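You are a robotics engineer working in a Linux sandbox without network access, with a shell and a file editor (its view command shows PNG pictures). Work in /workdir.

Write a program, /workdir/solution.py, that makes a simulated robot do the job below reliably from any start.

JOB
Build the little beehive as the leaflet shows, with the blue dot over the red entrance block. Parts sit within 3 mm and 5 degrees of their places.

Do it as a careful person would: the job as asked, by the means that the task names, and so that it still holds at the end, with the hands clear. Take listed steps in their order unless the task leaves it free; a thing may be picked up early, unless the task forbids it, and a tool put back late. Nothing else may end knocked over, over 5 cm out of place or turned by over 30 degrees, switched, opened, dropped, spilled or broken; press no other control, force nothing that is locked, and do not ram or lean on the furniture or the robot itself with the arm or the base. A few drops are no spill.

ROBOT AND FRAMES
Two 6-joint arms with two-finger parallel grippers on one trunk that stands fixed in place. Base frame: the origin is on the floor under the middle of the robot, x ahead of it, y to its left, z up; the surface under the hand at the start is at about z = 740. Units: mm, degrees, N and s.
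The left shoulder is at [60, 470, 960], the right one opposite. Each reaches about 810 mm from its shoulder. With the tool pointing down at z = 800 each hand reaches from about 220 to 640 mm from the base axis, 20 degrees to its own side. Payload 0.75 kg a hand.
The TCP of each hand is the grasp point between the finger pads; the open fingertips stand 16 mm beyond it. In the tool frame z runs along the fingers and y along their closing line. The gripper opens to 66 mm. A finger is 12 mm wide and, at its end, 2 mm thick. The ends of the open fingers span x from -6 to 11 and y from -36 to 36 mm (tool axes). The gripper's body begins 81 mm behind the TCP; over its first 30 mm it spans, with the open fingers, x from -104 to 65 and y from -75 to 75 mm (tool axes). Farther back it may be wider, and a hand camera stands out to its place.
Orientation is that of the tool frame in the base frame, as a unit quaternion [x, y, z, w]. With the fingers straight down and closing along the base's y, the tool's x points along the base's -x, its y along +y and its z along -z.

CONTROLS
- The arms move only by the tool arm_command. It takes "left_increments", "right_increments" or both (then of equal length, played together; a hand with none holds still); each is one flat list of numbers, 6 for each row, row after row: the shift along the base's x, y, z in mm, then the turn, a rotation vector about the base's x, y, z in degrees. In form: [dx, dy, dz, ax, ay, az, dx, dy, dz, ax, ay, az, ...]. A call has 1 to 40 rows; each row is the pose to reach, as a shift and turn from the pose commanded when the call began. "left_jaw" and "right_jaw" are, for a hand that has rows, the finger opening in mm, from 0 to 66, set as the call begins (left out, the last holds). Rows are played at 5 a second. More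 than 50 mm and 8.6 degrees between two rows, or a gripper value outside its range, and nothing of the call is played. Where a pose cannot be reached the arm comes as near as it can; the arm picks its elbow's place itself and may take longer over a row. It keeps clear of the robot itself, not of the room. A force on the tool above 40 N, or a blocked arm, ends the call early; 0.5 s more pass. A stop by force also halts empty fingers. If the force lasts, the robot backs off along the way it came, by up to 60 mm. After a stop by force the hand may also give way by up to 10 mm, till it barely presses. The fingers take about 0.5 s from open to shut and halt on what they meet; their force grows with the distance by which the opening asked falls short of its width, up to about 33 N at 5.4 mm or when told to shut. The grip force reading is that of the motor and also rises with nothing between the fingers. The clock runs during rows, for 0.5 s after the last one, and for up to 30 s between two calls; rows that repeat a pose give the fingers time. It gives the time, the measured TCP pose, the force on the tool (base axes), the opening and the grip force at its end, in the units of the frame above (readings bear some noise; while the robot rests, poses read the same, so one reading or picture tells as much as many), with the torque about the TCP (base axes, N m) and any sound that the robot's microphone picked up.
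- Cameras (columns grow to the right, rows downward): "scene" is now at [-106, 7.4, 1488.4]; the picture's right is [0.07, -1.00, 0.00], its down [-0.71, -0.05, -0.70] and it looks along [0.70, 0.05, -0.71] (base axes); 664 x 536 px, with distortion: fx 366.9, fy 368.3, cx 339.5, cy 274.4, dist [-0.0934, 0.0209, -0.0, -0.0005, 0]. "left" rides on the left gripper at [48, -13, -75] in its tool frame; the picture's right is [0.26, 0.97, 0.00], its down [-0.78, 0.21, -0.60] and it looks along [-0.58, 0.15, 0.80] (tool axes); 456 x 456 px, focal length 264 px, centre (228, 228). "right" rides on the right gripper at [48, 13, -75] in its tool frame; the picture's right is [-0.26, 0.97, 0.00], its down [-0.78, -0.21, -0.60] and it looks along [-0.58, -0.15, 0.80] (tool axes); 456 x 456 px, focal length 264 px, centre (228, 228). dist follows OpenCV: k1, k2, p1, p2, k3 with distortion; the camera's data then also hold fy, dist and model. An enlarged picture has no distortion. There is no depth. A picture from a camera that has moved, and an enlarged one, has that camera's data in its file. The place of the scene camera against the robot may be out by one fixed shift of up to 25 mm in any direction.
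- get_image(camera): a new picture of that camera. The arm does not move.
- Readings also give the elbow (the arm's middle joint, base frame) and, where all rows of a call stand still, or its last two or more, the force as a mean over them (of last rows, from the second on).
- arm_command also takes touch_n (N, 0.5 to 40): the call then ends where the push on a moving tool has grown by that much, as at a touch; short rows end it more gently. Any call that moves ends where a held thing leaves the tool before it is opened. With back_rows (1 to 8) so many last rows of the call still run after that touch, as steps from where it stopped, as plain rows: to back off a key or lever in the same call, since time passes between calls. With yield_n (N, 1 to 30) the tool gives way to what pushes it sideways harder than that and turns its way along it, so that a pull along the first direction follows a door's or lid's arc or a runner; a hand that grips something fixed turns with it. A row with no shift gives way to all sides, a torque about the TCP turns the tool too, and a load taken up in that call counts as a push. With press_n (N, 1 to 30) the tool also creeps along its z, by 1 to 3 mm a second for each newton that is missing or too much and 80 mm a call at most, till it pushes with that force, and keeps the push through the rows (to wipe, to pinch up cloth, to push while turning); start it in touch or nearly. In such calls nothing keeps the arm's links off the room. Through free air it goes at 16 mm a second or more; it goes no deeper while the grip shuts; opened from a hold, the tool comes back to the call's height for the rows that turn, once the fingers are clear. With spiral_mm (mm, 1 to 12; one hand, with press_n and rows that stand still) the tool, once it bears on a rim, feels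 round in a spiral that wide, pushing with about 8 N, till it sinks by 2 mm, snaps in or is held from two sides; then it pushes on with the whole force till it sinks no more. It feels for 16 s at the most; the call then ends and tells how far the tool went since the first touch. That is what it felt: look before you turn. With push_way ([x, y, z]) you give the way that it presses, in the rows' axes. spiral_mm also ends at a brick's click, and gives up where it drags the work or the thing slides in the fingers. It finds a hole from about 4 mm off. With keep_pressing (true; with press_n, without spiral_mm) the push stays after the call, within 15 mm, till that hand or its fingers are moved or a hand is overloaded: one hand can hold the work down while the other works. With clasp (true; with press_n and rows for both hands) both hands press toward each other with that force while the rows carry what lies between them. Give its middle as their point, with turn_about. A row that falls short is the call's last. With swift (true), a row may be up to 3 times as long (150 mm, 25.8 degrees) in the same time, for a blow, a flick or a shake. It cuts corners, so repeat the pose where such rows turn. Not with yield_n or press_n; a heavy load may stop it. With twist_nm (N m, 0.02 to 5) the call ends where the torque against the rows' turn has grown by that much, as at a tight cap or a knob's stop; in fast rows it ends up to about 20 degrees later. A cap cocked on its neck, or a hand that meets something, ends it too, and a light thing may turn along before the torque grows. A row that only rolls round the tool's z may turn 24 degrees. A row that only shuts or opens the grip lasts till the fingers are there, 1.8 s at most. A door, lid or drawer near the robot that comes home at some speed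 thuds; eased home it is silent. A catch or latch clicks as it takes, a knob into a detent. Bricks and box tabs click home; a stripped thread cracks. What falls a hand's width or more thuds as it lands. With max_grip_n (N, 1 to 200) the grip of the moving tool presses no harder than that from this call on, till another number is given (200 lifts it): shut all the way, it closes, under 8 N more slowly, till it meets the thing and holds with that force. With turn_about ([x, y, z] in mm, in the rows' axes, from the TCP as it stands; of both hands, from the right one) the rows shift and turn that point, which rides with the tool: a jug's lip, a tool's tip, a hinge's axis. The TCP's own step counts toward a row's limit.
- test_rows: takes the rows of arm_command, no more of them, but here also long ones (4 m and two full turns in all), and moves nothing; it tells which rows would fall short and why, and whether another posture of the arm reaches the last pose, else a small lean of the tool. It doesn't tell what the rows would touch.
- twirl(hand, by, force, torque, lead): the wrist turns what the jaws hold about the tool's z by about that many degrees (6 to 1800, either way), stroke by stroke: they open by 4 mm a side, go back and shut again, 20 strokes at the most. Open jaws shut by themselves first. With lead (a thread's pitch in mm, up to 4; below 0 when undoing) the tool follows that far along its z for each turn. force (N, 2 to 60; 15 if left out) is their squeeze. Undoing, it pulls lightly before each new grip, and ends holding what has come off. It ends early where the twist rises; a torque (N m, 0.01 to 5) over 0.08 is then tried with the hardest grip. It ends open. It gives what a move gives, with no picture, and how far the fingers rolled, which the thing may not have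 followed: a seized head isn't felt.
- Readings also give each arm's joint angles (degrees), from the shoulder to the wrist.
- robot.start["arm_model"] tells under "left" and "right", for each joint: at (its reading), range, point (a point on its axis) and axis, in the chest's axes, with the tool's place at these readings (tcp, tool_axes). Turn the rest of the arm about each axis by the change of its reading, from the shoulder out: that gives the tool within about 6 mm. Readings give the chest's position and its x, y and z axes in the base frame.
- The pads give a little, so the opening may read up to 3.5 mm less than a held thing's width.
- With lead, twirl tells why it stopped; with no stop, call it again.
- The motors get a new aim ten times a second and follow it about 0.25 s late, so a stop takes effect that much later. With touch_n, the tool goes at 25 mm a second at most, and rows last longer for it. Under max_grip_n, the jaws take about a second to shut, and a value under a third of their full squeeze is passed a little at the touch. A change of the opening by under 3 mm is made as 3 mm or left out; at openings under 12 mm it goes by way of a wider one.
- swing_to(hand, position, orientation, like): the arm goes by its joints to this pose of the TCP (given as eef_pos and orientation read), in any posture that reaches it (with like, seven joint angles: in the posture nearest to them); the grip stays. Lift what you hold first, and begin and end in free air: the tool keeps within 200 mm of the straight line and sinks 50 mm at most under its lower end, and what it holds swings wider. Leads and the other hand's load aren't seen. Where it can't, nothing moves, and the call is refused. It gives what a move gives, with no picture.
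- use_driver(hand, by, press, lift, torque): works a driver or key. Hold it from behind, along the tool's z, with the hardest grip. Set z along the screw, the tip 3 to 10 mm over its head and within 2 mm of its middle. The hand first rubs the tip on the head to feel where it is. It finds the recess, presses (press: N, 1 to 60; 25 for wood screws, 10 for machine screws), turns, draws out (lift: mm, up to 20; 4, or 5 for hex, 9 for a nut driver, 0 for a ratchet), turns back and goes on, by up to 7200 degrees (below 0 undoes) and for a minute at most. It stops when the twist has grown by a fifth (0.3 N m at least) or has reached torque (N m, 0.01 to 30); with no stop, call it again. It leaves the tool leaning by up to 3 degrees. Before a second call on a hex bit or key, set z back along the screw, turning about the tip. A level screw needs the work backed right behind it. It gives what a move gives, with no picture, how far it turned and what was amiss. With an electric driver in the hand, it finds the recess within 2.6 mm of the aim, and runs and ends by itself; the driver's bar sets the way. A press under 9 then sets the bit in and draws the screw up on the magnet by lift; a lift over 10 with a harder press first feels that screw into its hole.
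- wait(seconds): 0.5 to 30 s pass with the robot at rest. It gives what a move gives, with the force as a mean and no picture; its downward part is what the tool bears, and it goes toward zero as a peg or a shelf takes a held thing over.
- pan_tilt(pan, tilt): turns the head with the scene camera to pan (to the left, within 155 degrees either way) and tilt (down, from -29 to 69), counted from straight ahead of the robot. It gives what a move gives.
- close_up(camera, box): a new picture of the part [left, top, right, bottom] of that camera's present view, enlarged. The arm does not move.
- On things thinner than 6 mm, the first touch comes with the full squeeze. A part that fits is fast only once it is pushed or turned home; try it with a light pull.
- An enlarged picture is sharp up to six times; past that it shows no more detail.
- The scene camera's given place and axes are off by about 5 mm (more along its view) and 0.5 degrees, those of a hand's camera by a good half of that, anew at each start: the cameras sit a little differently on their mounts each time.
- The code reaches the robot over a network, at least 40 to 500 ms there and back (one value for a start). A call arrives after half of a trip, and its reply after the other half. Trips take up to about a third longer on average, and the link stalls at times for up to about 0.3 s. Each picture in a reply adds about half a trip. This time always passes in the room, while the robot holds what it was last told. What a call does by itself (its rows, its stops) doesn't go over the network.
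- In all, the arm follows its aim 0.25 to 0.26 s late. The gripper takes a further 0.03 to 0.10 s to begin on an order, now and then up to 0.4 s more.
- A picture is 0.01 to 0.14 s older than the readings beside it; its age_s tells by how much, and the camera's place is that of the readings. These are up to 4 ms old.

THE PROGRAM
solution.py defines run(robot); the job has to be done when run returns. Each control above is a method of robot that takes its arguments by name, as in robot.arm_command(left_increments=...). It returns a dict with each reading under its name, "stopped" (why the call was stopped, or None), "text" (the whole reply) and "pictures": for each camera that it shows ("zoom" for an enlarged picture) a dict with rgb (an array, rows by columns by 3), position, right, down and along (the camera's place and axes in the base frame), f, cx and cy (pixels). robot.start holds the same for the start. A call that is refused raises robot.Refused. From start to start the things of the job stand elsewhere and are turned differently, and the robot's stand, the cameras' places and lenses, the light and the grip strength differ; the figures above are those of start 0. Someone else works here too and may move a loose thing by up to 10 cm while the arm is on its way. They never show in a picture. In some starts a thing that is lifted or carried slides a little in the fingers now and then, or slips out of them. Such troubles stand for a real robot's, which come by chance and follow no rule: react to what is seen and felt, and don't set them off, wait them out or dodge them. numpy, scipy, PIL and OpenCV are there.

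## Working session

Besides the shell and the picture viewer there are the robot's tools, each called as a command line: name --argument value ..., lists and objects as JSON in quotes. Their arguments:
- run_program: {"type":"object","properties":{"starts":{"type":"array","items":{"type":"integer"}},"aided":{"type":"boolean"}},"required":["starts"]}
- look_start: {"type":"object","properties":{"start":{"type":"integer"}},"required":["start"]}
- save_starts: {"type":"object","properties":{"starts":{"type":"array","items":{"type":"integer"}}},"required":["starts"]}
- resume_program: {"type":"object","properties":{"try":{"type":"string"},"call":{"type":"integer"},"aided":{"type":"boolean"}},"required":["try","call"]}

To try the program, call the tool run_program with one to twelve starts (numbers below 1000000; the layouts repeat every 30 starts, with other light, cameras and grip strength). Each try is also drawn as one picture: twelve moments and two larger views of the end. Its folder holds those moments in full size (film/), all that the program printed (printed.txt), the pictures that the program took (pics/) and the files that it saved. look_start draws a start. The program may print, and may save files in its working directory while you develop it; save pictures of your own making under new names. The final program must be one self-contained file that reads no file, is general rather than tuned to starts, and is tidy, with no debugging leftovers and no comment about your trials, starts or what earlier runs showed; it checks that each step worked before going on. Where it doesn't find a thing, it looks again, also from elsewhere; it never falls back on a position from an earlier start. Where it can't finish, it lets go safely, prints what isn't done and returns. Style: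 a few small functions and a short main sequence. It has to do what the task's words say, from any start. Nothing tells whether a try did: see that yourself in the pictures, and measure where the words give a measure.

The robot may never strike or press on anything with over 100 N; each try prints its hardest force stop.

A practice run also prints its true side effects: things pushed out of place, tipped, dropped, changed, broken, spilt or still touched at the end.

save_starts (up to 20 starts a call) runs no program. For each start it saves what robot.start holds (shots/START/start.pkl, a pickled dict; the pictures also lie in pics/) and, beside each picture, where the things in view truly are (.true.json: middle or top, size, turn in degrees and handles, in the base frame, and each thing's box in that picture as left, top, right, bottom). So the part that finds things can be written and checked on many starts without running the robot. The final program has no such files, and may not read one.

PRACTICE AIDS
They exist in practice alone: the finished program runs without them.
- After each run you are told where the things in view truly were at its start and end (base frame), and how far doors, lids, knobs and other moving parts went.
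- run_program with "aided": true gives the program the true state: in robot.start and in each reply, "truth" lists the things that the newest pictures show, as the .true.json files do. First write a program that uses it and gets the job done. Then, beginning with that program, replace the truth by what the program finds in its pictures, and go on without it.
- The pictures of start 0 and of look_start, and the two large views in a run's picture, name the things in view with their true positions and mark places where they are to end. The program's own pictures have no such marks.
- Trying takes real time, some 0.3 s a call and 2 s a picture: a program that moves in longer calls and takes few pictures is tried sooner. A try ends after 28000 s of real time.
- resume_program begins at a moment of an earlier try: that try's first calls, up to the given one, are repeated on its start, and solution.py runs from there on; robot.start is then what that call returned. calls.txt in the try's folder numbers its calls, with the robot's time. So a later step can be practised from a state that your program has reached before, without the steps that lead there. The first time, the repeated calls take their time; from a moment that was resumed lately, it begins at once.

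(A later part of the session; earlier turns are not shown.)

```bash
cd /workdir && cat src/d_vision.py src/e_arm.py
```

```text
# ---------------------------------------------------------------- fitting models to pictures

class View:
    """A picture together with the camera body that took it."""

    def __init__(self, picture, camera):
        self.rgb, self.camera, self.f = picture['rgb'], camera, picture['f']
        self.centre = np.array([picture['cx'], picture['cy']]) - 0.5
        self.size = np.array(self.rgb.shape[1::-1])
        self.smooth = cv2.GaussianBlur(self.rgb.astype(np.float32) + 20, (0, 0), 0.7)
        self.gradients = {}

    def project(self, points):
        p = apply(inv(self.camera.pose), points)
        depth = np.maximum(p[..., 2], 1)
        return self.centre + self.f * p[..., :2] / depth[..., None], depth

    def rays(self, pixels):
        return unit(np.c_[(pixels - self.centre) / self.f, np.ones(len(pixels))]) @ self.camera.pose[:3, :3].T

    def shows(self, pixels, margin=4):
        return ((pixels > margin) & (pixels < self.size - 1 - margin)).all(-1)

    def gradient(self, scale):
        """Steps of colour to the right and downward at this scale, and their squared size in all and in hue."""
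        if scale not in self.gradients:
            image = cv2.GaussianBlur(np.log(self.rgb.astype(np.float32) + 20), (0, 0), scale)
            gx, gy = (cv2.Sobel(image, -1, k, 1 - k, scale=0.3 * scale) for k in (1, 0))
            ones = np.ones(3, np.float32)
            whole, grey = (gx ** 2 + gy ** 2) @ ones, ((gx @ ones) ** 2 + (gy @ ones) ** 2) / 3
            self.gradients = {scale: (gx, gy, whole, whole - 0.97 * grey)}
        return self.gradients[scale]


def lookup(image, pixels):
    flat = pixels.reshape(len(pixels), -1, 2).astype(np.float32)
    values = cv2.remap(image, flat, None, cv2.INTER_LINEAR, borderMode=cv2.BORDER_REPLICATE)
    return values.reshape(pixels.shape[:-1] + image.shape[2:])


class Edges:
    """Points on those edges of a body that a view should show, with the change of colour across them."""

    def __init__(self, world, view, body):
        self.view, self.body = view, body
        T, eye, shape = body.pose, view.camera.pose[:3, 3], body.shape
        step = np.clip(7 * norm(body.middle - eye) / view.f, 1.5, 8)
        local, edge = shape.outline(step)
        pixels, depth = view.project(apply(T, local))
        facing = np.einsum('nsk,nk->ns', shape.sides[edge], unit(apply(inv(T), eye) - local))
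        crease = np.einsum('nk,nk->n', shape.sides[edge, 0], shape.sides[edge, 1]) < 0.8
        keep = view.shows(pixels) & (depth > 20) & (facing.max(1) > 0) & (crease | (facing.min(1) < 0))
        local, edge, pixels, depth = local[keep], edge[keep], pixels[keep], depth[keep]
        ahead = local + 0.1 * unit(shape.edges[edge, 1] - shape.edges[edge, 0])
        along = view.project(apply(T, ahead))[0] - pixels
        across = unit(along) @ [[0, 1], [-1, 0]]
        offsets = np.array([0, -1.5, 1.5, -4, 4])[:, None, None]
        rays = view.rays((pixels + offsets * across).reshape(-1, 2))
        distance, normal, material = (a.reshape(5, len(local), *a.shape[1:]) for a in cast(world.others(), eye, rays))
        reach = norm(apply(T, local) - eye, axis=1)
        hidden = distance[0] < reach - 0.7
        if shape.materials[0] != ROBOT:
            hidden |= ((material == ROBOT) & (distance < reach - 4)).any(0)
        flat = (material[1] == material[2]) & ((normal[1] * normal[2]).sum(1) > 0.95)
        keep = ~hidden & ~flat & (norm(along, axis=1) > 0.03 * view.f / depth)
        change = COLOURS[material[2]] - COLOURS[material[1]]
        lit = np.where(change.mean(1) > 0, normal[2, :, 2], normal[1, :, 2]) > 0.6
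        sure = lit & (np.abs(change.mean(1)) > 0.4)
        hue = change - change.mean(1, keepdims=True)
        tinted = norm(hue, axis=1) > 0.36 + 0.1 * np.abs(change.mean(1))
        change = np.where(tinted[:, None], hue, change * sure[:, None])
        self.local, self.edge, self.across = local[keep], edge[keep], across[keep]
        self.change = unit(change[keep]).astype(np.float32)
        self.plain, self.tinted = ~(sure | tinted)[keep], tinted[keep]
        self.faint, self.beside = (material[1] == material[2])[keep], material[3:, keep]
        self.scale, self.weak = view.f / depth[keep], np.select([self.faint, self.tinted], [0.05, 0.12], 0.2)

    def __len__(self):
        return len(self.local)

    def pixels(self):
        return self.view.project(apply(self.body.pose, self.local))[0]

    def slopes(self, world, root):
        """How the pixels move with each column of `root`, a motion of the uncertain coordinates."""
        camera, points = self.view.camera.pose, apply(self.body.pose, self.local)
        p = apply(inv(camera), points)
        shifting = (np.eye(2, 3) - (p[:, :2] / p[:, 2:])[..., None] * [0, 0, 1]) @ camera[:3, :3].T
        shifting *= self.view.f / p[:, 2, None, None]
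        turning = np.radians(np.cross(points[:, None], shifting))
        return np.dstack([shifting, turning]) @ ((world.motion(self.body) - world.motion(self.view.camera)) @ root)

    def strength(self, steps, index=slice(None)):
        """How well steps of colour (point, ..., 3) across the edges agree with the expected ones."""
        spread = (slice(None),) + (None,) * (steps.ndim - 2)
        signed = np.einsum('n...k,nk->n...', steps, self.change[index])
        return np.where(self.plain[index][spread], np.sqrt(np.einsum('...k,...k', steps, steps)), signed)

    def measure(self, reach):
        """Offset of the most likely edge in the picture from each point, and how clear that edge is."""
        offsets = np.arange(-reach - 2, reach + 2.1, 0.5)
        line = self.pixels()[:, None] + offsets[:, None] * self.across[:, None]
        along = (self.across @ [[0, 1], [-1, 0]])[:, None]
        profile = sum(lookup(self.view.smooth, line + k * along) for k in (-2, 0, 2)) / 3
        s = self.strength((profile[:, 4:] - profile[:, :-4]) / profile.mean(1, keepdims=True))
        peak = (s[:, 1:-1] >= s[:, :-2]) & (s[:, 1:-1] > s[:, 2:])
        clear = np.maximum(s[:, 1:-1], 0) ** 2
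        clear = peak * clear / (clear + self.weak[:, None] ** 2)
        best = (clear * np.exp(-0.7 * (offsets[3:-3] / reach) ** 2)).argmax(1)
        row = np.arange(len(best))
        a, b, c = s[row, best], s[row, best + 1], s[row, best + 2]
        fine = np.clip((c - a) / (2 * (2 * b - a - c) + 1e-9), -0.5, 0.5)
        return offsets[3:-3][best] + 0.5 * fine, clear[row, best]


def agreement(e, index, offsets, stride):
    """How well the picture shows each edge point at each pixel offset, from 0 to 1."""
    where = e.pixels()[index, None, None] + offsets
    gx, gy, whole, hue = (lookup(image, where) for image in e.view.gradient(max(1.0, 0.55 * stride)))
    across = e.across[index, None, None].astype(np.float32)
    s = np.maximum(e.strength(gx * across[..., :1] + gy * across[..., 1:], index), 0)
    share = s ** 2 / (np.where(e.tinted[index, None, None], hue, whole) + (1.25 * e.weak[index, None, None]) ** 2)
    return np.where(e.view.shows(where, 1), share ** 2, 0.1) * np.where(e.plain[index], 0.6, 1)[:, None, None]


def search(world, edges, root, count=280, half=20):
    """Coarse fit: a swarm of guesses, in units of the columns of `root`, climbs to the best agreement."""
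    shares = np.sqrt([len(e) for e in edges])
    grid = np.stack(np.meshgrid(*[np.arange(-half, half + 1)] * 2), -1)
    maps, slopes, weights = [], [], []
    for e, share in zip(edges, shares / shares.sum()):
        index = RNG.permutation(len(e))[:int(share * count) + 1]
        J = e.slopes(world, root)[index]
        stride = np.clip(np.round(2.8 * np.median(norm(J, axis=2).max(1)) / half), 1, 9)
        maps.append(agreement(e, index, grid * stride, stride))
        slopes.append(J / stride)
        weights.append(np.full(len(index), share / len(index)))
    maps, J, weights = np.vstack(maps).astype(np.float32), np.vstack(slopes), np.hstack(weights)
    squares, ways = np.linalg.eigh(np.einsum('npi,npj->ij', J, J, optimize=True) / len(J))
    telling = squares >= min(0.25, squares[-1])
    sizes, ways = np.sqrt(squares[telling]), ways.T[telling]
    J = (J @ ways.T).transpose(1, 2, 0).astype(np.float32)
    size = 2 * half + 1

    def score(guesses, field):
        u, v = (np.clip(guesses.astype(np.float32) @ j + half + 0.5, 0, size - 1).astype(np.int32) for j in J)
        return field[np.arange(len(maps)) * size ** 2 + v * size + u] @ weights - 0.006 * (guesses ** 2).sum(1)

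    swarm = np.linspace(0, 1, 3000)[:, None] ** 0.2 * 1.3 * RNG.standard_normal((3000, len(sizes)))
    for width, kept in ((3, 60), (2, 30), (1, 12), (0.5, 4)):
        widened = cv2.dilate(maps.reshape(-1, size), np.ones((3, 3) if width > 1 else (1, 1)))
        field = cv2.GaussianBlur(widened, (0, 0), 0.6 * width).ravel()
        values = score(swarm, field)
        order = np.argsort(-values)[:kept]
        swarm, values = swarm[order], values[order]
        stride = 1 / np.sqrt(len(sizes) * (sizes / width) ** 2 + 9)
        for _ in range(8):
            tries = swarm[:, None] + RNG.standard_normal((kept, 480 // kept, len(sizes))) * stride
            scores = score(tries.reshape(-1, len(sizes)), field).reshape(kept, -1)
            better = scores.max(1) > values
            swarm[better], values[better] = tries[better, scores.argmax(1)[better]], scores.max(1)[better]
    return swarm[values.argmax()] @ ways


def refine(world, edges, root, away, reach):
    """One robust least-squares step onto the picture's edges, and the stiffness of the result."""
    offset, clear = np.hstack([e.measure(reach) for e in edges])
    J = np.vstack([np.einsum('np,npk->nk', e.across, e.slopes(world, root)) for e in edges])
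    noise = np.hstack([np.hypot(0.4, 0.25 * e.scale) for e in edges])
    crowd = np.hstack([1 + np.bincount(e.edge)[e.edge] / 2 for e in edges])
    step = np.zeros(len(away))
    for width in (reach / 2, reach / 4, 0, 0):
        miss = (offset - J @ step) / np.maximum(width, 1.5 * noise)
        weight = clear / (1 + miss ** 2) ** 2 / noise ** 2 / crowd
        stiffness = J.T @ (J * weight[:, None]) + np.eye(len(away))
        step = np.linalg.solve(stiffness, J.T @ (weight * offset) - away)
    return step, stiffness


def edges_of(world, views, bodies):
    found = [Edges(world, view, body) for view in views for body in bodies]
    return [e for e in found if len(e) >= 8]


def support(edges):
    """The share of the edge points that the pictures bear out; faint edges count less."""
    borne, total = 0, 3
    for e in edges:
        offset, clear = e.measure(3)
        weight = np.where(e.faint, 0.3, 1)
        borne += weight @ (clear * np.exp(-0.5 * (offset / np.hypot(0.9, 0.45 * e.scale)) ** 2))
        total += weight.sum()
    return borne / total


def fit(world, views, bodies):
    """Move all that is uncertain so that these bodies match the views. Gives their support."""
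    state = world.state()
    variances, ways = np.linalg.eigh(world.covariance)
    root = (ways * np.sqrt(np.abs(variances)))[:, variances > 1e-7]
    away, stiffness = np.zeros(root.shape[1]), np.eye(root.shape[1])
    edges = edges_of(world, views, bodies)
    for scale in (1, 0.3):
        if edges:
            away += scale * search(world, edges, scale * root)
            world.restore(state, root @ away)
            edges = edges_of(world, views, bodies)
    for reach in (7, 5, 3) if edges else ():
        step, stiffness = refine(world, edges, root, away, reach)
        away += step
        world.restore(state, root @ away)
    world.covariance = root @ inv(stiffness) @ root.T
    return support(edges)


# ---------------------------------------------------------------- cameras and arms

class Camera:
    def __init__(self, robot, name, body):
        self.robot, self.name, self.body = robot, name, body
        self.whole = View(robot.start['pictures'][name], body)
        self.bend = np.array(robot.start['pictures'][name].get('dist', (0, 0))[:2])

    def view(self, points=None, margin=0):
        """A new picture, enlarged to these points; None where they lie outside of it."""
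        whole, middle, share = self.whole, self.whole.size / 2, 1
        if points is not None:
            pixels, depth = whole.project(points)
            r2 = np.minimum(((pixels - whole.centre) ** 2).sum(1, keepdims=True) / whole.f ** 2, 2)
            pixels = whole.centre + (pixels - whole.centre) * (1 + self.bend[0] * r2 + self.bend[1] * r2 ** 2)
            seen = whole.shows(pixels) & (depth > 20)
            if not seen.any():
                return None
            rim = (margin * whole.f / depth)[seen, None]
            low, high = (pixels[seen] - rim).min(0), (pixels[seen] + rim).max(0)
            middle, share = (low + high) / 2, np.clip(((high - low) / whole.size).max(), 1 / 6, 1)
        size = np.round(share * whole.size)
        corner = np.clip(np.round(middle - size / 2), 0, whole.size - size)
        reply = self.robot.close_up(camera=self.name, box=[int(n) for n in (*corner, *corner + size)])
        return View(reply['pictures']['zoom'], self.body)


Link = namedtuple('Link', 'name mount axis limits error')
LINKS = [Link('shoulder', move(), (0, 0, 1), (-150, 150), 1.0), Link('upper arm', move(), (0, 1, 0), (-70, 66), 0.6),
         Link('forearm', move(60, 0, 300) @ ry(-90), (0, 1, 0), (28, 160), 0.7),
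         Link('cuff', move(300), (1, 0, 0), (-150, 150), 2.5), Link('wrist', move(), (0, 1, 0), (15, 121), 1.8),
         Link('palm', move(199.8) @ ry(90), (0, 0, 1), (-172, 172), 2.8)]
AXES, LIMITS = np.array([k.axis for k in LINKS]), np.array([k.limits for k in LINKS])
CAMERA_MOUNTS = {'left': pose((48.58, -12.22, -74.89), (-31.136, -23.987, 72.418)),
                 'right': pose((47.95, 13.60, -74.32), (-25.702, -33.395, 100.821))}
WIDE = 66


def link_poses(base, angles):
    poses = [base]
    for link, turn in zip(LINKS, AXES * angles[:, None]):
        poses.append(poses[-1] @ link.mount @ pose(turn=turn))
    return poses[1:]


def angles_for(base, T):
    """The joint angles that give the tool this pose, or each of these poses; the arm is stretched where it is too far."""
    T = inv(base) @ T
    x, y, z = (T[..., :3, 3] - 199.8 * T[..., :3, 2]).T
    span, upper = np.sqrt(x * x + y * y + z * z), np.hypot(60, 300)
    heading, slope = np.arctan2(y, x), np.arcsin(z / span)
    rise, fall = (np.arccos(np.minimum(1, (a * a + span * span - b * b) / (2 * a * span)))
                  for a, b in ((upper, 300), (300, upper)))
    second = np.arctan2(300, 60) - slope - rise
    M = (Rotation.from_euler('zy', np.transpose([-heading, slope - fall])).as_matrix() @ T[..., :3, :3]).T
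    hand = np.arctan2(M[2, 1], -M[2, 2]), np.arccos(np.clip(M[2, 0], -1, 1)), np.arctan2(M[1, 0], -M[0, 0])
    return np.degrees([heading, second, np.pi / 2 - second - slope + fall, *hand]).T


def fingers_at(T, opening):
    return [(SHAPES[name + side], T @ move(y=sign * opening / 2))
            for name in ('finger', 'knuckle') for side, sign in (('+', 1), ('-', -1))]


class Reach:
    """An arm's geometry as it is now believed to be, for trying out postures."""

    def __init__(self, arm):
        self.arm, self.base, self.rest_error = arm, arm.base.local, arm.hand.local
        self.errors = np.array([twist(inv(link.mount @ pose(turn=turn)) @ body.local)[3:] @ link.axis
                                for link, body, turn in zip(LINKS, arm.links, AXES * arm.angles[:, None])])

    def angles(self, T):
        return angles_for(self.base, T @ inv(self.rest_error)) - self.errors

    def pose(self, angles):
        return link_poses(self.base, angles + self.errors)[-1] @ self.rest_error

    def limbs(self, angles):
        return [(SHAPES[k.name], T) for k, T in zip(LINKS, link_poses(self.base, angles + self.errors))][2:]

    def solids(self, angles):
        T, load = self.pose(angles), self.arm.load
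        return self.limbs(angles) + fingers_at(T, self.arm.opening) + ([(load.shape, T @ load.local)] if load else [])

    def strain(self, *poses):
        """How awkward it is to go through these tool poses; infinite where the arm cannot."""
        angles = np.array([self.angles(T) for T in poses])
        spare = np.minimum(angles - LIMITS[:, 0], LIMITS[:, 1] - angles).min(0)
        possible = (spare.min(-1) >= 0) & (np.ptp(angles, axis=0).max(-1) <= 70)
        return 2.5 * np.where(possible, np.exp(-spare / (10, 5, 14, 15, 9, 5)).sum(-1), np.inf)


class Arm:
    """One arm. Its joint angles are always meant as the motors read them."""

    def __init__(self, robot, world, name):
        self.robot, self.world, self.name, self.side = robot, world, name, 1 if name == 'left' else -1
        self.nominal = move(60, 470 * self.side, 960)
        self.base = world.add('base', self.nominal, None, (4, 4, 2.5, 0.3, 0.3, 0))
        self.links = []
        for link in LINKS:
            parent = self.links[-1] if self.links else self.base
            self.links.append(world.add(link.name, link.mount, parent, np.r_[0, 0, 0, link.axis] * link.error))
        self.hand = world.add('hand', parent=self.links[-1], spread=np.zeros(6))
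        self.fingers = [world.add(name, parent=self.hand) for name in ('finger+', 'finger-', 'knuckle+', 'knuckle-')]
        self.camera = Camera(robot, name, world.add('eye', CAMERA_MOUNTS[name], self.hand, (2.5, 2.5, 4.5, 0.3, 0.3, 0.3)))
        self.rest = angles_for(self.nominal, tool((290, 520 * self.side, 1090), 180, 0))
        self.angles, self.command = np.zeros(6), self.rest
        self.sag, self.sag_doubt = np.array([0, -1, -0.55, 0, 0, 0]), 1
        self.friction = np.array([0.28, 0.62, 0.27, 0.08, 0.05, 0.3])
        self.load, self.held_width = None, 0
        self.read(robot.start)

    def read(self, reply):
        turn = Rotation.from_quat(reply[self.name + '_orientation']).as_rotvec(degrees=True)
        self.assume(angles_for(self.nominal, pose(reply[self.name + '_eef_pos'], turn)))
        self.opening = reply[self.name + '_opening']
        for finger, (_, T) in zip(self.fingers, fingers_at(np.eye(4), self.opening)):
            finger.local = T

    def assume(self, angles):
        for link, turn in zip(self.links, AXES * (angles - self.angles)[:, None]):
            link.local = link.local @ pose(turn=turn)
        self.world.fade(self.hand, np.exp(-norm(angles - self.angles) / 30 - 0.03), (0.5, 0.5, 0.5, 0.17, 0.17, 0.17))
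        self.angles = angles

    def swing_to_rest(self):
        T = link_poses(self.nominal, self.rest)[-1]
        like = np.insert(self.rest * np.where([1, 0, 0, 1, 0, 1], -self.side, 1), 2, 0)
        self.command = self.rest
        self.read(self.robot.swing_to(hand=self.name, position=T[:3, 3].tolist(), like=like.tolist(),
                                      orientation=Rotation.from_matrix(T[:3, :3]).as_quat().tolist()))

    def send(self, commands, **options):
        for first in range(0, len(commands), 40):
            start, *poses = [link_poses(self.nominal, angles)[-1] for angles in [self.command] + commands[first:first + 40]]
            rows = np.ravel([(*(T - start)[:3, 3], *twist(T @ inv(start))[3:]) for T in poses])
            reply = self.robot.arm_command(**{self.name + '_increments': rows.tolist()}, **options)
            self.read(reply)
            self.command = self.angles + self.sag if reply['stopped'] else commands[first:first + 40][-1]
            if reply['stopped'] or (self.load and not self.holds()):
                raise Trouble(f'the {self.name} arm: {reply["stopped"] or "its load is gone"}')

    def play(self, path, free=True, **options):
        """Follow a list of joint angles, leading each joint by its sag and its friction, as learnt in free air."""
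        start, at, way, commands = self.angles, self.angles, np.zeros(6), []
        for angles in path:
            moves = np.abs(angles - at) > (0.04, 0.05, 0.07, 0.08, 0.08, 0.12)
            way, at = np.where(moves, np.sign(angles - at), way), np.where(moves, angles, at)
            commands.append(angles + self.sag + way * self.friction)
        self.send(commands + commands[-1:], **options)
        self.sag_doubt += 0.08 + norm(self.angles - start) / 12
        if free:
            late, trust = path[-1] - self.angles, 1 / (1 + self.sag_doubt)
            self.friction = np.clip(self.friction + 0.2 * trust * way * late, 0.02, 0.9)
            self.sag, self.sag_doubt = self.sag + (1 - trust) * late, 1 - trust

    def line(self, T, step=10, free=True):
        reach, start = Reach(self), self.hand.pose
        path = [reach.angles(between(start, T, share)) for share in eased(apart(start, T, step, 2))]
        if np.abs(np.diff([self.angles, *path], axis=0)).max() > 12:
            raise Trouble(f'the {self.name} arm cannot go straight there')
        self.play(path, free)

    def settle(self, T, tolerance=1.1):
        """Go to this tool pose, and again while the arm has come to rest beside it."""
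        for _ in range(5):
            if apart(self.hand.pose, T, tolerance, 0.4 * tolerance) > 1:
                self.line(T, 7)

    def grip(self, jaw):
        self.play([self.angles] * 2, False, **{self.name + '_jaw': float(jaw)})
        self.sag_doubt += 1

    def holds(self):
        return self.opening > self.held_width - 2.5
```

```bash
cd /workdir && cat src/f_find.py src/g_plan.py
```

```text
# ---------------------------------------------------------------- finding things anywhere on the table

CELL = 6
AREA = np.stack(np.meshgrid(np.arange(140, 900, CELL), np.arange(-680, 740, CELL), indexing='ij'), -1)
NOWHERE = move(z=-5000)
LOOKS_LIKE = np.eye(len(COLOURS), dtype=np.float32)
LOOKS_LIKE[[WOOD, WHITE, GREY, GREY, COMB, COMB, COMB], [WHITE, GREY, ROBOT, WHITE, ROBOT, TABLE, WOOD]] = 0.8, *[0.5] * 6


def area_pixels(view, height):
    return view.project(np.dstack([AREA, np.full(AREA.shape[:2], TABLE_Z + height)]))[0]


def within(cells, points):
    """Which of the points lie over these cells of the area."""
    i, j = np.clip((points[:, :2] - AREA[0, 0]) / CELL + 1, 0, np.array(cells.shape) + 1).astype(int).T
    return np.pad(cells, 1)[i, j] > 0


def colour_labels(view):
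    """For each pixel the material nearest to its colour, judged against the colour of the table."""
    def nearest(colours, table):
        costs = [(colours - c).var(-1) + 0.03 * (colours - c).mean(-1) ** 2 for c in COLOURS - COLOURS[TABLE] + table]
        return np.argmin(costs, axis=0).astype(np.uint8)

    colours, pixels = np.log(view.smooth), area_pixels(view, 0)[15:-30, 30:-20]
    samples, table = lookup(colours, pixels)[view.shows(pixels)], COLOURS[TABLE]
    for _ in range(4):
        table = np.median(np.vstack([samples[nearest(samples, table) == TABLE], table]), axis=0)
    return nearest(colours, table)


def table_top(view, labels):
    """Which cells of the area lie within the outline of the table."""
    pixels = area_pixels(view, 0)
    bare = np.uint8((lookup(np.float32(labels == TABLE), pixels) > 0.5) & view.shows(pixels))
    _, patches, stats, _ = cv2.connectedComponentsWithStats(cv2.morphologyEx(bare, cv2.MORPH_OPEN, np.ones((5, 5))))
    cells = cv2.findNonZero(np.uint8((patches > 0) & (stats[patches, cv2.CC_STAT_AREA] > 300)))
    return np.zeros_like(bare) if cells is None else cv2.fillConvexPoly(np.zeros_like(bare), cv2.convexHull(cells), 1)


def safe_ground(top, bodies):
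    """The cells between these bodies, and those close to them that lie well within the table's outline."""
    cells = (np.vstack([apply(body.pose, body.shape.corners) for body in bodies])[:, 1::-1] - AREA[0, 0, ::-1]) / CELL
    inside = cv2.fillConvexPoly(np.zeros_like(top), cv2.convexHull(cells.astype(np.int32)), 1)
    return inside | cv2.dilate(inside, np.ones((17, 17))) & cv2.erode(top, np.ones((7, 7)))


def likely_spots(world, view, labels, body, count=5):
    """Places where a patch of the body's colour and size shows that no other body accounts for."""
    likeness = LOOKS_LIKE[[b.shape.materials[0] for b in world.riders(body)]].max(0)
    pixels = area_pixels(view, body.shape.middle[2])
    mask = lookup(likeness[labels], pixels) * view.shows(pixels) * table_top(view, labels)
    mask[mask > 0] *= cast(world.others(), view.camera.pose[:3, 3], view.rays(pixels[mask > 0]))[2] == TABLE
    size = body.shape.radius / CELL
    heat = cv2.GaussianBlur(mask, (0, 0), 0.4 * size) - 0.7 * cv2.GaussianBlur(mask, (0, 0), 0.8 * size)
    least = max(0.02, 0.3 * heat.max())
    for _ in range(count):
        if heat.max() > least:
            spot = AREA[np.unravel_index(heat.argmax(), heat.shape)]
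            heat[norm(AREA - spot, axis=2) < 0.8 * body.shape.radius] = 0
            yield spot


def rating(edges, labels, offsets=np.zeros((1, 1, 2)), stride=1):
    """How well the picture shows these edges and the colours beside them, at each pixel offset."""
    count = sum(map(len, edges))
    every, scores = slice(None, None, 1 + count * offsets.size // 300000), [np.zeros((1, *offsets.shape[:2]))]
    for e in edges:
        scores.append(agreement(e, every, offsets, stride))
        for side, material in zip((-4, 4), e.beside):
            where = (e.pixels() + side * e.across)[every, None, None] + offsets + 0.5
            u, v = np.moveaxis(np.clip(where, 0, e.view.size - 1).astype(int), -1, 0)
            scores[-1] += 0.25 * LOOKS_LIKE[material[every, None, None], labels[v, u]]
    return np.vstack(scores).mean(0) * count / (count + 25)


def slide(world, view, labels, body, T, half=14):
    """Slide the body over the table from pose T to where it agrees best with the view."""
    world.put(body, T)
    (pixel,), (depth,) = view.project([body.middle])
    stride = np.clip(np.round(0.6 * body.shape.radius * view.f / depth / half), 1, 9)
    grid = stride * np.stack(np.meshgrid(*[np.arange(-half, half + 1)] * 2), -1)
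    scores = rating(edges_of(world, [view], world.riders(body)), labels, grid, stride)
    ray, eye = view.rays(pixel + grid.reshape(-1, 2)[[scores.argmax()]])[0], view.camera.pose[:3, 3]
    return scores.max(), move(*eye + ray * (body.middle - eye)[2] / min(ray[2], -0.1) - body.middle) @ T


def fits_from(world, views, body, guesses, spread, merit):
    """Fit the body from each guess. Gives support, pose and state of each fit, those with most support and merit first."""
    start, results = world.state(), []
    for T in guesses:
        world.put(body, T, body.parent)
        world.loosen(body, spread)
        borne = fit(world, views, world.riders(body))
        results.append((borne + merit(), borne, body.pose, world.state()))
        world.restore(start)
    return [result[1:] for result in sorted(results, key=lambda result: -result[0])] + [(0, body.pose, start)]


def best_fit(world, views, body, guesses, spread, merit=lambda: 0):
    borne, _, state = fits_from(world, views, body, guesses, spread, merit)[0]
    world.restore(state)
    return borne


def locate(world, view, body, stances):
    """Search the whole view for the body, resting on the table in one of these stances. Gives its support."""
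    world.put(body, NOWHERE)
    labels = colour_labels(view)
    guesses = [move(*spot, TABLE_Z) @ stance for spot in likely_spots(world, view, labels, body) for stance in stances]
    for kept in (16, 6):
        slid = sorted((slide(world, view, labels, body, T) for T in guesses), key=lambda guess: -guess[0])
        guesses = [T for _, T in slid[:kept]]
    return best_fit(world, [view], body, guesses, (8, 8, 0.1, 0, 0, 5),
                    lambda: 2 * rating(edges_of(world, [view], world.riders(body)), labels).item())


# ---------------------------------------------------------------- finding a part that lies any way up

@cache
def silhouettes(shape):
    """Many directions, and from each the points and materials of a shape that an even bundle of rays meets."""
    grid = shape.radius * np.stack(np.meshgrid(*[np.linspace(-1, 1, 20)] * 2), -1).reshape(-1, 2)
    turns, points, materials = random_turns(600)[:, :3, :3], [], []
    for R in turns:
        eye = 700 * R[:, 2]
        rays = unit(grid @ R[:, :2].T - eye)
        distance, _, material = shape.cast(shape.middle + eye, rays)
        met = distance.argsort()[:170]
        points.append(eye + rays[met] * np.minimum(distance[met, None], 1000))
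        materials.append(material[met])
    return turns[:, :, 2], np.float32(points), np.array(materials)


def explainer(world, view, body):
    """A function that tells for many poses of the body's middle how much of the view's colours only the body explains."""
    (columns, rows), eye = view.size // 4, view.camera.pose[:3, 3]
    grid = 4 * np.stack(np.meshgrid(range(columns), range(rows)), -1).reshape(-1, 2)
    depth, _, expected = cast(world.others(body), eye, view.rays(grid))
    labels, (ways, points, materials) = colour_labels(view)[grid[:, 1], grid[:, 0]], silhouettes(body.shape)
    beyond = (expected == TABLE) & ~within(world.table, eye + depth[:, None] * view.rays(grid))
    gains = (LOOKS_LIKE ** 2)[:, labels] - np.where(beyond, 1, LOOKS_LIKE[expected, labels])
    gains[TABLE], size = 0, norm(body.middle - eye) ** 2 / 100

    def explained(poses):
        T = np.float32(inv(view.camera.pose) @ poses)
        side = (np.einsum('nji,nj->ni', T[:, :3, :3], T[:, :3, 3]) @ ways.T).argmin(1)
        p = points[side] @ T[:, :3, :3].transpose(0, 2, 1) + T[:, None, :3, 3]
        pixels = view.centre + view.f * p[..., :2] / np.maximum(p[..., 2:], 1)
        shown = view.shows(pixels)
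        cells = shown * ((pixels / 4 + 0.5).astype(int) @ (1, columns))
        shown &= norm(p, axis=2) < depth[cells]
        return (gains[materials[side], cells] * shown).sum(1) * size / (T[:, :3, 3] ** 2).sum(1)
    return explained


def tumble(score, centre, spread, count=500):
    """Poses about a centre, turned any way, climb to a high score. Gives the best of those that differ."""
    swarm, values, found = random_turns(count), np.full(count, -np.inf), []
    swarm[:, :3, 3] = RNG.normal(centre, spread, (count, 3))
    for step in np.geomspace(40, 2, 45):
        nudges = random_turns(10 * count, step)
        nudges[:, :3, 3] = RNG.normal(0, 0.6 * step, (len(nudges), 3))
        tries = np.repeat(swarm, 10, axis=0) @ nudges
        scores = score(tries) - 0.01 * (norm(tries[:, :3, 3] - centre, axis=1) / spread) ** 2
        best = scores.reshape(-1, 10).argmax(1) + 10 * np.arange(count)
        better = scores[best] > values
        swarm[better], values[better] = tries[best[better]], scores[best[better]]
    for T in swarm[np.argsort(-values)]:
        if len(found) < 30 and all(apart(T, U, 25, 25) > 1 for U in found):
            found.append(T)
    return found


def locate_fallen(world, views, body, spread, hunches):
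    """Search these views for the body about its believed place, and at these poses. Gives its support."""
    def score(poses):
        return sum((explained(poses) / len(views) for explained in explainers), np.zeros(len(poses)))

    def merit():
        gap = leeway([(body.shape, body.pose)], world.others(body), 30)
        return score((body.pose @ middle)[None])[0] - max(gap / 150, -gap / 40)

    explainers, middle = [explainer(world, view, body) for view in views], move(*body.shape.middle)
    guesses = [T @ inv(middle) for T in tumble(score, body.middle, spread)]
    best = [T for _, T, _ in fits_from(world, views, body, hunches + guesses, np.full(6, 9), merit)[:8]]
    turned = [best[0] @ middle @ pose(turn=turn) @ inv(middle) for turn in Rotation.create_group('O').as_rotvec(degrees=True)]
    return best_fit(world, views, body, hunches + best + turned, np.full(6, 5), merit)


# ---------------------------------------------------------------- planning

Hold = namedtuple('Hold', 'point heading width tilt cost')
HOLDS = {
    'block': [*[Hold((x, 0, 13), 0, 15, 50, abs(x) / 40) for x in (0, -21, 21)], Hold((0, 0, 11.5), 90, 60, 50, 2)],
    'box': [Hold((4, y, 95), 0, 7.2, 40, 0) for y in (-61.4, 61.4)],
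    'screen': [Hold((0, y, z), 90, 5, 70, abs(y) / 30) for y, z in ((0, 112), (-45, 112), (45, 112), (-49, 92), (49, 92))],
    'feeder': [Hold((0, 0, 104), 0, 4, 20, 0), *[Hold((x, 0, 106), 0, 4, 30, 0.5) for x in (-6, 6)],
               *[Hold((x, 0, 108.5), 0, 4, 35, 1.5) for x in (-6, 6)], Hold((0, 0, 102), 90, 36, 50, 0.5),
               *[Hold((0, y, z), 90, 36, 80, 1) for y in (-34, 34) for z in (70, 100)]],
    'frame': [Hold((0, 0, 97), 90, 8, 50, 0), Hold((0, 0, 99.5), 90, 8, 50, 1.5),
              *[Hold((0, y, 83), 90, 20, 70, 1) for y in (-47, 47)]],
    'board': [Hold((0, 0, 19), heading, 24, 50, 0) for heading in range(0, 180, 15)],
    'roof': [Hold((0, 0, 67), 0, 18, 40, 0)],
}
ACROSS_X, ACROSS_Y, ACROSS_Z = rz(90), rz(0), rx(90)
MAKESHIFT_HOLDS = {
    'block': [((21, 0, 7.7), ACROSS_Y, 15), ((21, 0, 7.7), ACROSS_Z, 15.5)],
    'screen': [(point, ACROSS_X, 5) for point in ((0, 0, 14), (0, 36, 14), (0, 45, 60), (0, 45, 111))],
    'feeder': [*[((0, 33, z), ACROSS_X, 36) for z in (18, 57)], *[((x, 46.5, 106), ACROSS_Y, 3) for x in (-6, 6)]],
    'frame': [*[((0, y, z), ACROSS_X, 12) for y, z in ((0, 6), (41, 9), (41, 45))], ((0, 45, 82), ACROSS_X, 20),
              ((0, 0, 94), ACROSS_Y, 25.6), *[((x, y, 83.1), ACROSS_Z, 8.2) for x, y in ((-6.5, 27), (6.5, 27), (0, 52))]],
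    'board': [((x, y, 7.3), ACROSS_Z, 4.6) for x, y in ((0, 50), (92, 0), (92, 50), (92, -50))],
}
STANDS_ALONE = ('block', 'feeder', 'board', 'roof', 'box')
FITS_LOOSELY = ('feeder', 'frame')
RACK_SLOTS = {'frame': [move(x, 0, 12) for x in range(-100, 61, 40)], 'screen': [move(100, 0, 12)]}
PAD = move(3.5, 0, 10)
BACK = move(z=-50)
PLAYS = {18: 0, 12: 0.1, 8: 0.4, 6: 0.8, 4: 1.6, 2: 2.8, 1: 4}
LEAST_PLAY = 6
HAND_GAP = 20
Grasp = namedtuple('Grasp', 'local width cost')
Visit = namedtuple('Visit', 'cost reach grasp jaw seat')
Plan = namedtuple('Plan', 'cost take passes leave')
cost_of = attrgetter('cost')


@cache
def grasps(name):
    """Tool poses on a part, in its frame. Leaning a little, with the camera on top, shows the most."""
    found = [Grasp(tool(hold.point, hold.heading + turn, tilt) @ inv(PAD), hold.width, hold.cost + ((tilt - 10) / 40) ** 2)
             for hold, turn in product(HOLDS[name], (0, 180)) for tilt in range(-hold.tilt, hold.tilt + 1, 10)]
    found += [Grasp(rz(side) @ move(*point) @ across @ tool((0, 0, 0), turn, tilt) @ inv(PAD) @ move(z=-2.5), width, 7)
              for point, across, width in MAKESHIFT_HOLDS.get(name, ())
              for side, turn, tilt in product((0, 180), (0, 180), range(0, 360, 18))]
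    return [g for g in found if room(fingers_at(g.local, g.width + 6) + [(SHAPES['palm'], g.local)],
                                     [(SHAPES[name], np.eye(4))], 2) > 0.8]


def lift_for(world, part, T):
    """How far a part has to rise from pose T to be clear of all that stands close by."""
    near = [other for other in world.others(part) if other[0].materials[0] != ROBOT and other[0] is not SHAPES['leaflet']
            and room([(part.shape, T)], [other], 15) < 15]
    top = max([apply(U, shape.corners)[:, 2].max() for shape, U in near], default=TABLE_Z)
    return top - TABLE_Z - headroom([(part.shape, T)]) + 22


def hover(arm, part, T, grip, height):
    """The tool pose that holds a part this high over pose T. A loosely fitting part leans toward an arm that is short."""
    T = move(z=height) @ T
    way = arm.base.local[:3, 3] - apply(T @ grip, (0, 0, -200))
    lean = np.clip((norm(way) - 580) / 4.5, 0, 13 * (height / 150) ** 2 * (part.name in FITS_LOOSELY))
    return pose(T[:3, 3], lean * unit(np.cross((0, 0, 1), way))) @ move(*-T[:3, 3]) @ T @ grip


class Seat(namedtuple('Seat', 'on local gates')):
    """A part's place on another body (or on the table), and the heights over it at which the part could catch."""

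    def pose(self, height=0):
        return move(z=height) @ (self.on.pose if self.on else np.eye(4)) @ self.local

    def height(self, part):
        return (inv(self.pose()) @ part.pose)[2, 3]

    def miss(self, part):
        return apply(inv(self.pose()), part.middle) - part.shape.middle

    def aim(self, arm, height, offset=(0, 0)):
        return hover(arm, arm.load, self.pose() @ move(*offset), inv(arm.load.local), height)


def stations(arm, part, T, grip, lift):
    """Tool poses with the part at T, drawn back from it, and with the part lifted."""
    return [T @ grip, T @ grip @ BACK, *[hover(arm, part, T, grip, share * lift) for share in (0.6, 1)]]


def visit(reach, grasp, part, seat, lift, obstacles):
    """What it takes to fetch or leave a part at a seat with this grasp; None where that cannot be done."""
    poses = stations(reach.arm, part, seat.pose(), grasp.local, lift)
    cost, poses = reach.strain(*poses), [*poses, between(*poses[:2], 0.4)]
    if cost == np.inf:
        return None
    limbs = [solid for U in poses for solid in reach.limbs(reach.angles(U)) + fingers_at(U, grasp.width + LEAST_PLAY)[2:]]
    cramp = 1 - leeway(limbs, obstacles, 12) / 12
    for play in PLAYS if cramp < 0.75 else ():
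        fingers = [solid for U in poses for solid in fingers_at(U, grasp.width + play)]
        if grasp.width + play <= WIDE and leeway(fingers, obstacles, 2) >= 0.5 + play / 12:
            jaw = max(grasp.width + max(play, LEAST_PLAY), 12)
            return Visit(cost + grasp.cost / 2 + 6 * cramp ** 2 + PLAYS[play], reach, grasp, jaw, seat)


def visits(rig, part, seats, choices):
    """The possible visits to these seats with these choices of (reach, grasp), the best first."""
    obstacles, lifts = rig.around(part), [lift_for(rig.world, part, seat.pose()) for seat in seats if choices]
    found = [visit(*choice, part, seat, lift, obstacles) for seat, lift in zip(seats, lifts) for choice in choices]
    return sorted(filter(None, found), key=cost_of)


def joined(takes, endings):
    """Plans that begin with one of these visits and go on like one of these plans, the best first."""
    plans = [plan._replace(cost=take.cost + plan.cost, take=take) for take, plan in product(takes, endings)
             if take.reach is plan.take.reach and take.grasp is plan.take.grasp]
    return sorted(plans, key=cost_of)


def direct(leaves):
    """Endings in which the hand that has the part also leaves it."""
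    return [Plan(leave.cost, leave, (), leave) for leave in leaves]


def hands_clear(a, b):
    """Whether two hands have room beside each other in these visits to one part."""
    fingers = [fingers_at(v.grasp.local, v.grasp.width + max(PLAYS)) for v in (a, b)]
    palms = [[(SHAPES['palm'], v.grasp.local)] for v in (a, b)]
    return (room(palms[0], palms[1] + fingers[1], HAND_GAP) >= HAND_GAP
            and room(palms[1], fingers[0], HAND_GAP) >= HAND_GAP and room(*fingers, 12) >= 12)


def meetings(rig, part):
    """Poses of a part at which two hands might meet, and their costs: best upright, low and well over the table."""
    turns = np.array([rx(lean) @ rz(yaw) for lean, yaw in product((-20, 0, 20), range(0, 360, 20))] + list(random_turns(400)))
    poses, costs = [], []
    for x, y, z in product((290, 340, 390), (-70, 0, 70), (940, 1000)):
        over_table = within(rig.world.table, circle(65, 8) + np.array([x, y])).all()
        poses.append(move(x, y, z) @ turns @ move(*-part.shape.middle))
        costs.append(2 + np.arccos(turns[:, 2, 2].clip(-1, 1)) / 2 + abs(y) / 700 + (z - 1000) / 300 + 0.7 * (not over_table))
    return np.vstack(poses), np.hstack(costs)


def passed(rig, part, givers, endings):
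    """Plans in which the part is passed in the air to the other hand, which goes on like one of these endings."""
    obstacles, (poses, prices), strains = rig.around(part), meetings(rig, part), {}
    for giver in givers if part.name in MAKESHIFT_HOLDS else ():
        for ending in islice((e for e in endings if e.take.reach is not giver.reach and hands_clear(giver, e.take)), 2):
            pair = giver, ending.take
            for v in pair:
                if id(v) not in strains:
                    strains[id(v)] = v.reach.strain(poses @ v.grasp.local, poses @ v.grasp.local @ BACK)
            costs = prices + sum(strains[id(v)] for v in pair)
            for k in costs.argsort()[:min(20, np.isfinite(costs).sum())]:
                limbs = [v.reach.limbs(v.reach.angles(poses[k] @ v.grasp.local @ U)) for U in (np.eye(4), BACK) for v in pair]
                if leeway(sum(limbs, [(part.shape, poses[k])]), obstacles, 30) >= 30 and room(*limbs[:2]) >= HAND_GAP:
                    yield Plan(ending.cost + costs[k], giver, ((poses[k], ending.take), *ending.passes), ending.leave)
                    break


def free_seats(rig, part, groups, count=1000):
    """The part's empty slots in the rack, else free spots of the table within reach of some visit of each group."""
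    obstacles, points = rig.around(part), np.insert(AREA[rig.ground > 0], 2, TABLE_Z + 14, axis=1)
    for seat in [Seat(rig.things['rack'], T, [18]) for T in RACK_SLOTS.get(part.name, ())]:
        if all(norm(seat.miss(frame)) > 25 for frame in (part, *rig.frames)):
            yield seat
    for group in groups:
        points = points[np.any([norm((points - r.base[:3, 3])[:, :2], axis=1) < 700 for r in {v.reach for v in group}], 0)]
    for shape, T in obstacles:
        points = points[shape.clearance(apply(inv(T), points)) > part.shape.high[:2].min() + 12]
    for x, y, _ in RNG.permutation(np.repeat(points, 8, axis=0))[:count * (part.name in STANDS_ALONE)]:
        T = move(x, y, TABLE_Z) @ rz(RNG.uniform(0, 360))
        if within(rig.ground, apply(T, 0.7 * part.shape.corners)).all() and room([(part.shape, T)], obstacles, 12) >= 12:
            yield Seat(None, T, [0])


def visits_like(rig, part, seat, some):
    """Visits to a seat with the three grasps among these visits that suit it best."""
    costs = np.array([v.cost + v.reach.strain(seat.pose() @ v.grasp.local) for v in some])
    return visits(rig, part, [seat], [(some[k].reach, some[k].grasp) for k in costs.argsort()[:3] if costs[k] < np.inf])


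def stopovers(rig, part, takes, endings):
    """Plans that first set the part down where it can be taken as one of the endings needs it."""
    onward = [plan.take._replace(cost=plan.cost) for plan in endings]
    for seat in free_seats(rig, part, (takes, onward)) if endings else ():
        for rest in joined(visits_like(rig, part, seat, onward), endings)[:1]:
            for plan in joined(takes, direct(visits_like(rig, part, seat, takes)))[:1]:
                yield plan._replace(cost=plan.cost + rest.cost + 3)


def takes_of(rig, part):
    """All ways to get the part into a hand, and all choices of (reach, grasp). After setbacks, chance has a say."""
    reaches, holder = {arm: Reach(arm) for arm in rig.arms}, rig.holder(part)
    choices = [(reach, grasp._replace(cost=grasp.cost + RNG.uniform(0, 2 * rig.setbacks)))
               for reach, grasp in product(reaches.values(), grasps(part.name))]
    if not holder:
        return visits(rig, part, [Seat(None, part.pose, [])], choices), choices
    held = reaches[holder], Grasp(inv(part.local), holder.opening + 1, 0)
    return [Visit(0, *held, None, None)], choices + [held]


def ever_longer_plans(rig, part, takes, choices, endings):
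    grips = [Visit(grasp.cost / 2, reach, grasp, None, None) for reach, grasp in choices if RNG.random() < 200 / len(choices)]
    yield joined(takes, endings)
    while takes and endings:
        yield joined(takes, islice(passed(rig, part, takes, endings), 12))
        yield islice(stopovers(rig, part, takes, endings), 25)
        endings = joined(grips, passed(rig, part, grips, endings))


def choose_plan(rig, part, seats):
    """The best way to bring a part to one of these seats, or else a step nearer to that; None if there is none."""
    (takes, choices), plans = takes_of(rig, part), []
    endings = direct(visits(rig, part, seats, choices))
    for good_enough, more in zip((4, 6, 9, 11, 20, 30), ever_longer_plans(rig, part, takes, choices, endings)):
        plans += more
        if any(plan.cost - takes[0].cost <= good_enough for plan in plans):
            break
    return min(plans, key=cost_of, default=None)


def clearing_plan(rig, part, seats):
    """Another part that stands in the way of this one, and a plan that sets it aside."""
    wanted = [(part.shape, T) for T in (part.pose, seats[0].pose())]
    for other in (rig.things[name] for name in STANDS_ALONE):
        there, gap = other.local, room([(other.shape, other.pose)], wanted, 200)
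        if other is not part and other.parent is None and gap < 200:
            other.local = NOWHERE
            helps, other.local = choose_plan(rig, part, seats), there
            takes, plans = takes_of(rig, other)[0] if helps else [], []
            for seat in free_seats(rig, other, [takes]) if takes else ():
                if room([(other.shape, seat.pose())], wanted, 300) > gap + 60:
                    plans += joined(takes, direct(visits_like(rig, other, seat, takes)))
            if plans:
                return other, min(plans, key=lambda plan: plan.cost + apart(there, plan.leave.seat.pose(), 200, 90))
    raise Trouble(f'no hand can bring the {part.name} to its place')


def spaced(reach, corners):
    """Joint angles along a chain of postures, as far apart as the rows of a call may be."""
    fine = np.vstack([np.linspace(a, b, 16) for a, b in zip(corners, corners[1:])])
    poses = [reach.pose(angles) for angles in fine]
    way = np.cumsum([0] + [apart(A, B, 32, 5.5) + 1e-6 for A, B in zip(poses, poses[1:])])
    return list(np.transpose([np.interp(eased(way[-1]) * way[-1], way, column) for column in fine.T]))


def detours(reach, start, goal):
    """Chains of postures from start to goal, the plainest first."""
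    def raised(angles, height, aside=(0, 0)):
        T = reach.pose(angles)
        inward = height * np.interp(angles[2], (30, 70), (0.5, 0)) * unit((reach.base - T)[:2, 3])
        higher = reach.angles(move(*inward + aside, height) @ T)
        return np.clip(angles + (higher - angles + 180) % 360 - 180, *LIMITS.T)

    yield [start, goal]
    for height in (40, 90, 160):
        up, over = raised(start, height), raised(goal, height)
        yield from ([start, up, goal], [start, over, goal], [start, up, over, goal])
    for size in np.linspace(5, 40, 150):
        up, over = (raised(end, RNG.uniform(0, 200), RNG.normal(0, size, 2)) for end in (start, goal))
        yield [start, up, np.clip((up + over) / 2 + RNG.normal(0, size, 6), *LIMITS.T), over, goal]


def travel(arm, goal):
    """Go through free air to these joint angles."""
    reach, obstacles = Reach(arm), arm.world.others(arm.links[0])

    def clearance(angles):
        return leeway(reach.solids(angles), obstacles, 25)

    ends = [(angles, clearance(angles) - 3) for angles in (arm.angles, goal)]
    for corners in detours(reach, arm.angles, goal):
        path = spaced(reach, corners)
        if all(clearance(q) >= min(22, *[least + 0.4 * norm(q - end) for end, least in ends]) for q in RNG.permutation(path)):
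            return arm.play(path)
    raise Trouble(f'the {arm.name} arm finds no free way')


def viewpoint(rig, arm, points, keep_off=()):
    """Joint angles from which this arm's camera sees the points best, from another side than the scene camera."""
    reach, centre, options = Reach(arm), np.mean(points, axis=0), []
    obstacles = rig.world.others(arm.links[0]) + list(keep_off)
    scene_way = unit(centre - rig.scene.body.pose[:3, 3])
    for heading, tilt, distance, roll in product(range(0, 360, 20), (30, 45, 60, 75), (250, 330, 420, 520), (-50, 0, 50)):
        T = tool(centre, heading, tilt - 15) @ rz(roll) @ move(z=-distance) @ ry(15) @ move(-48, 0, 75)
        way = unit(centre - apply(T, (48, 0, -75)))
        options.append((reach.strain(T) + distance / 500 - norm(np.cross(way, scene_way))
                        + norm(reach.angles(T) - arm.angles) / 600, T))
    best = (np.inf, arm.rest)
    for cost, T in sorted(options, key=lambda option: option[0]):
        if cost < best[0]:
            solids, eye = reach.solids(reach.angles(T)), apply(T, (48, 0, -75))
            if leeway(solids, obstacles, 50) >= 50:
                hidden = cast(obstacles, eye, unit(points - eye))[0] < norm(points - eye, axis=1) - 3
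                best = min(best, (cost + 3 * hidden.mean(), reach.angles(T)), key=lambda option: option[0])
    return best[1]
```

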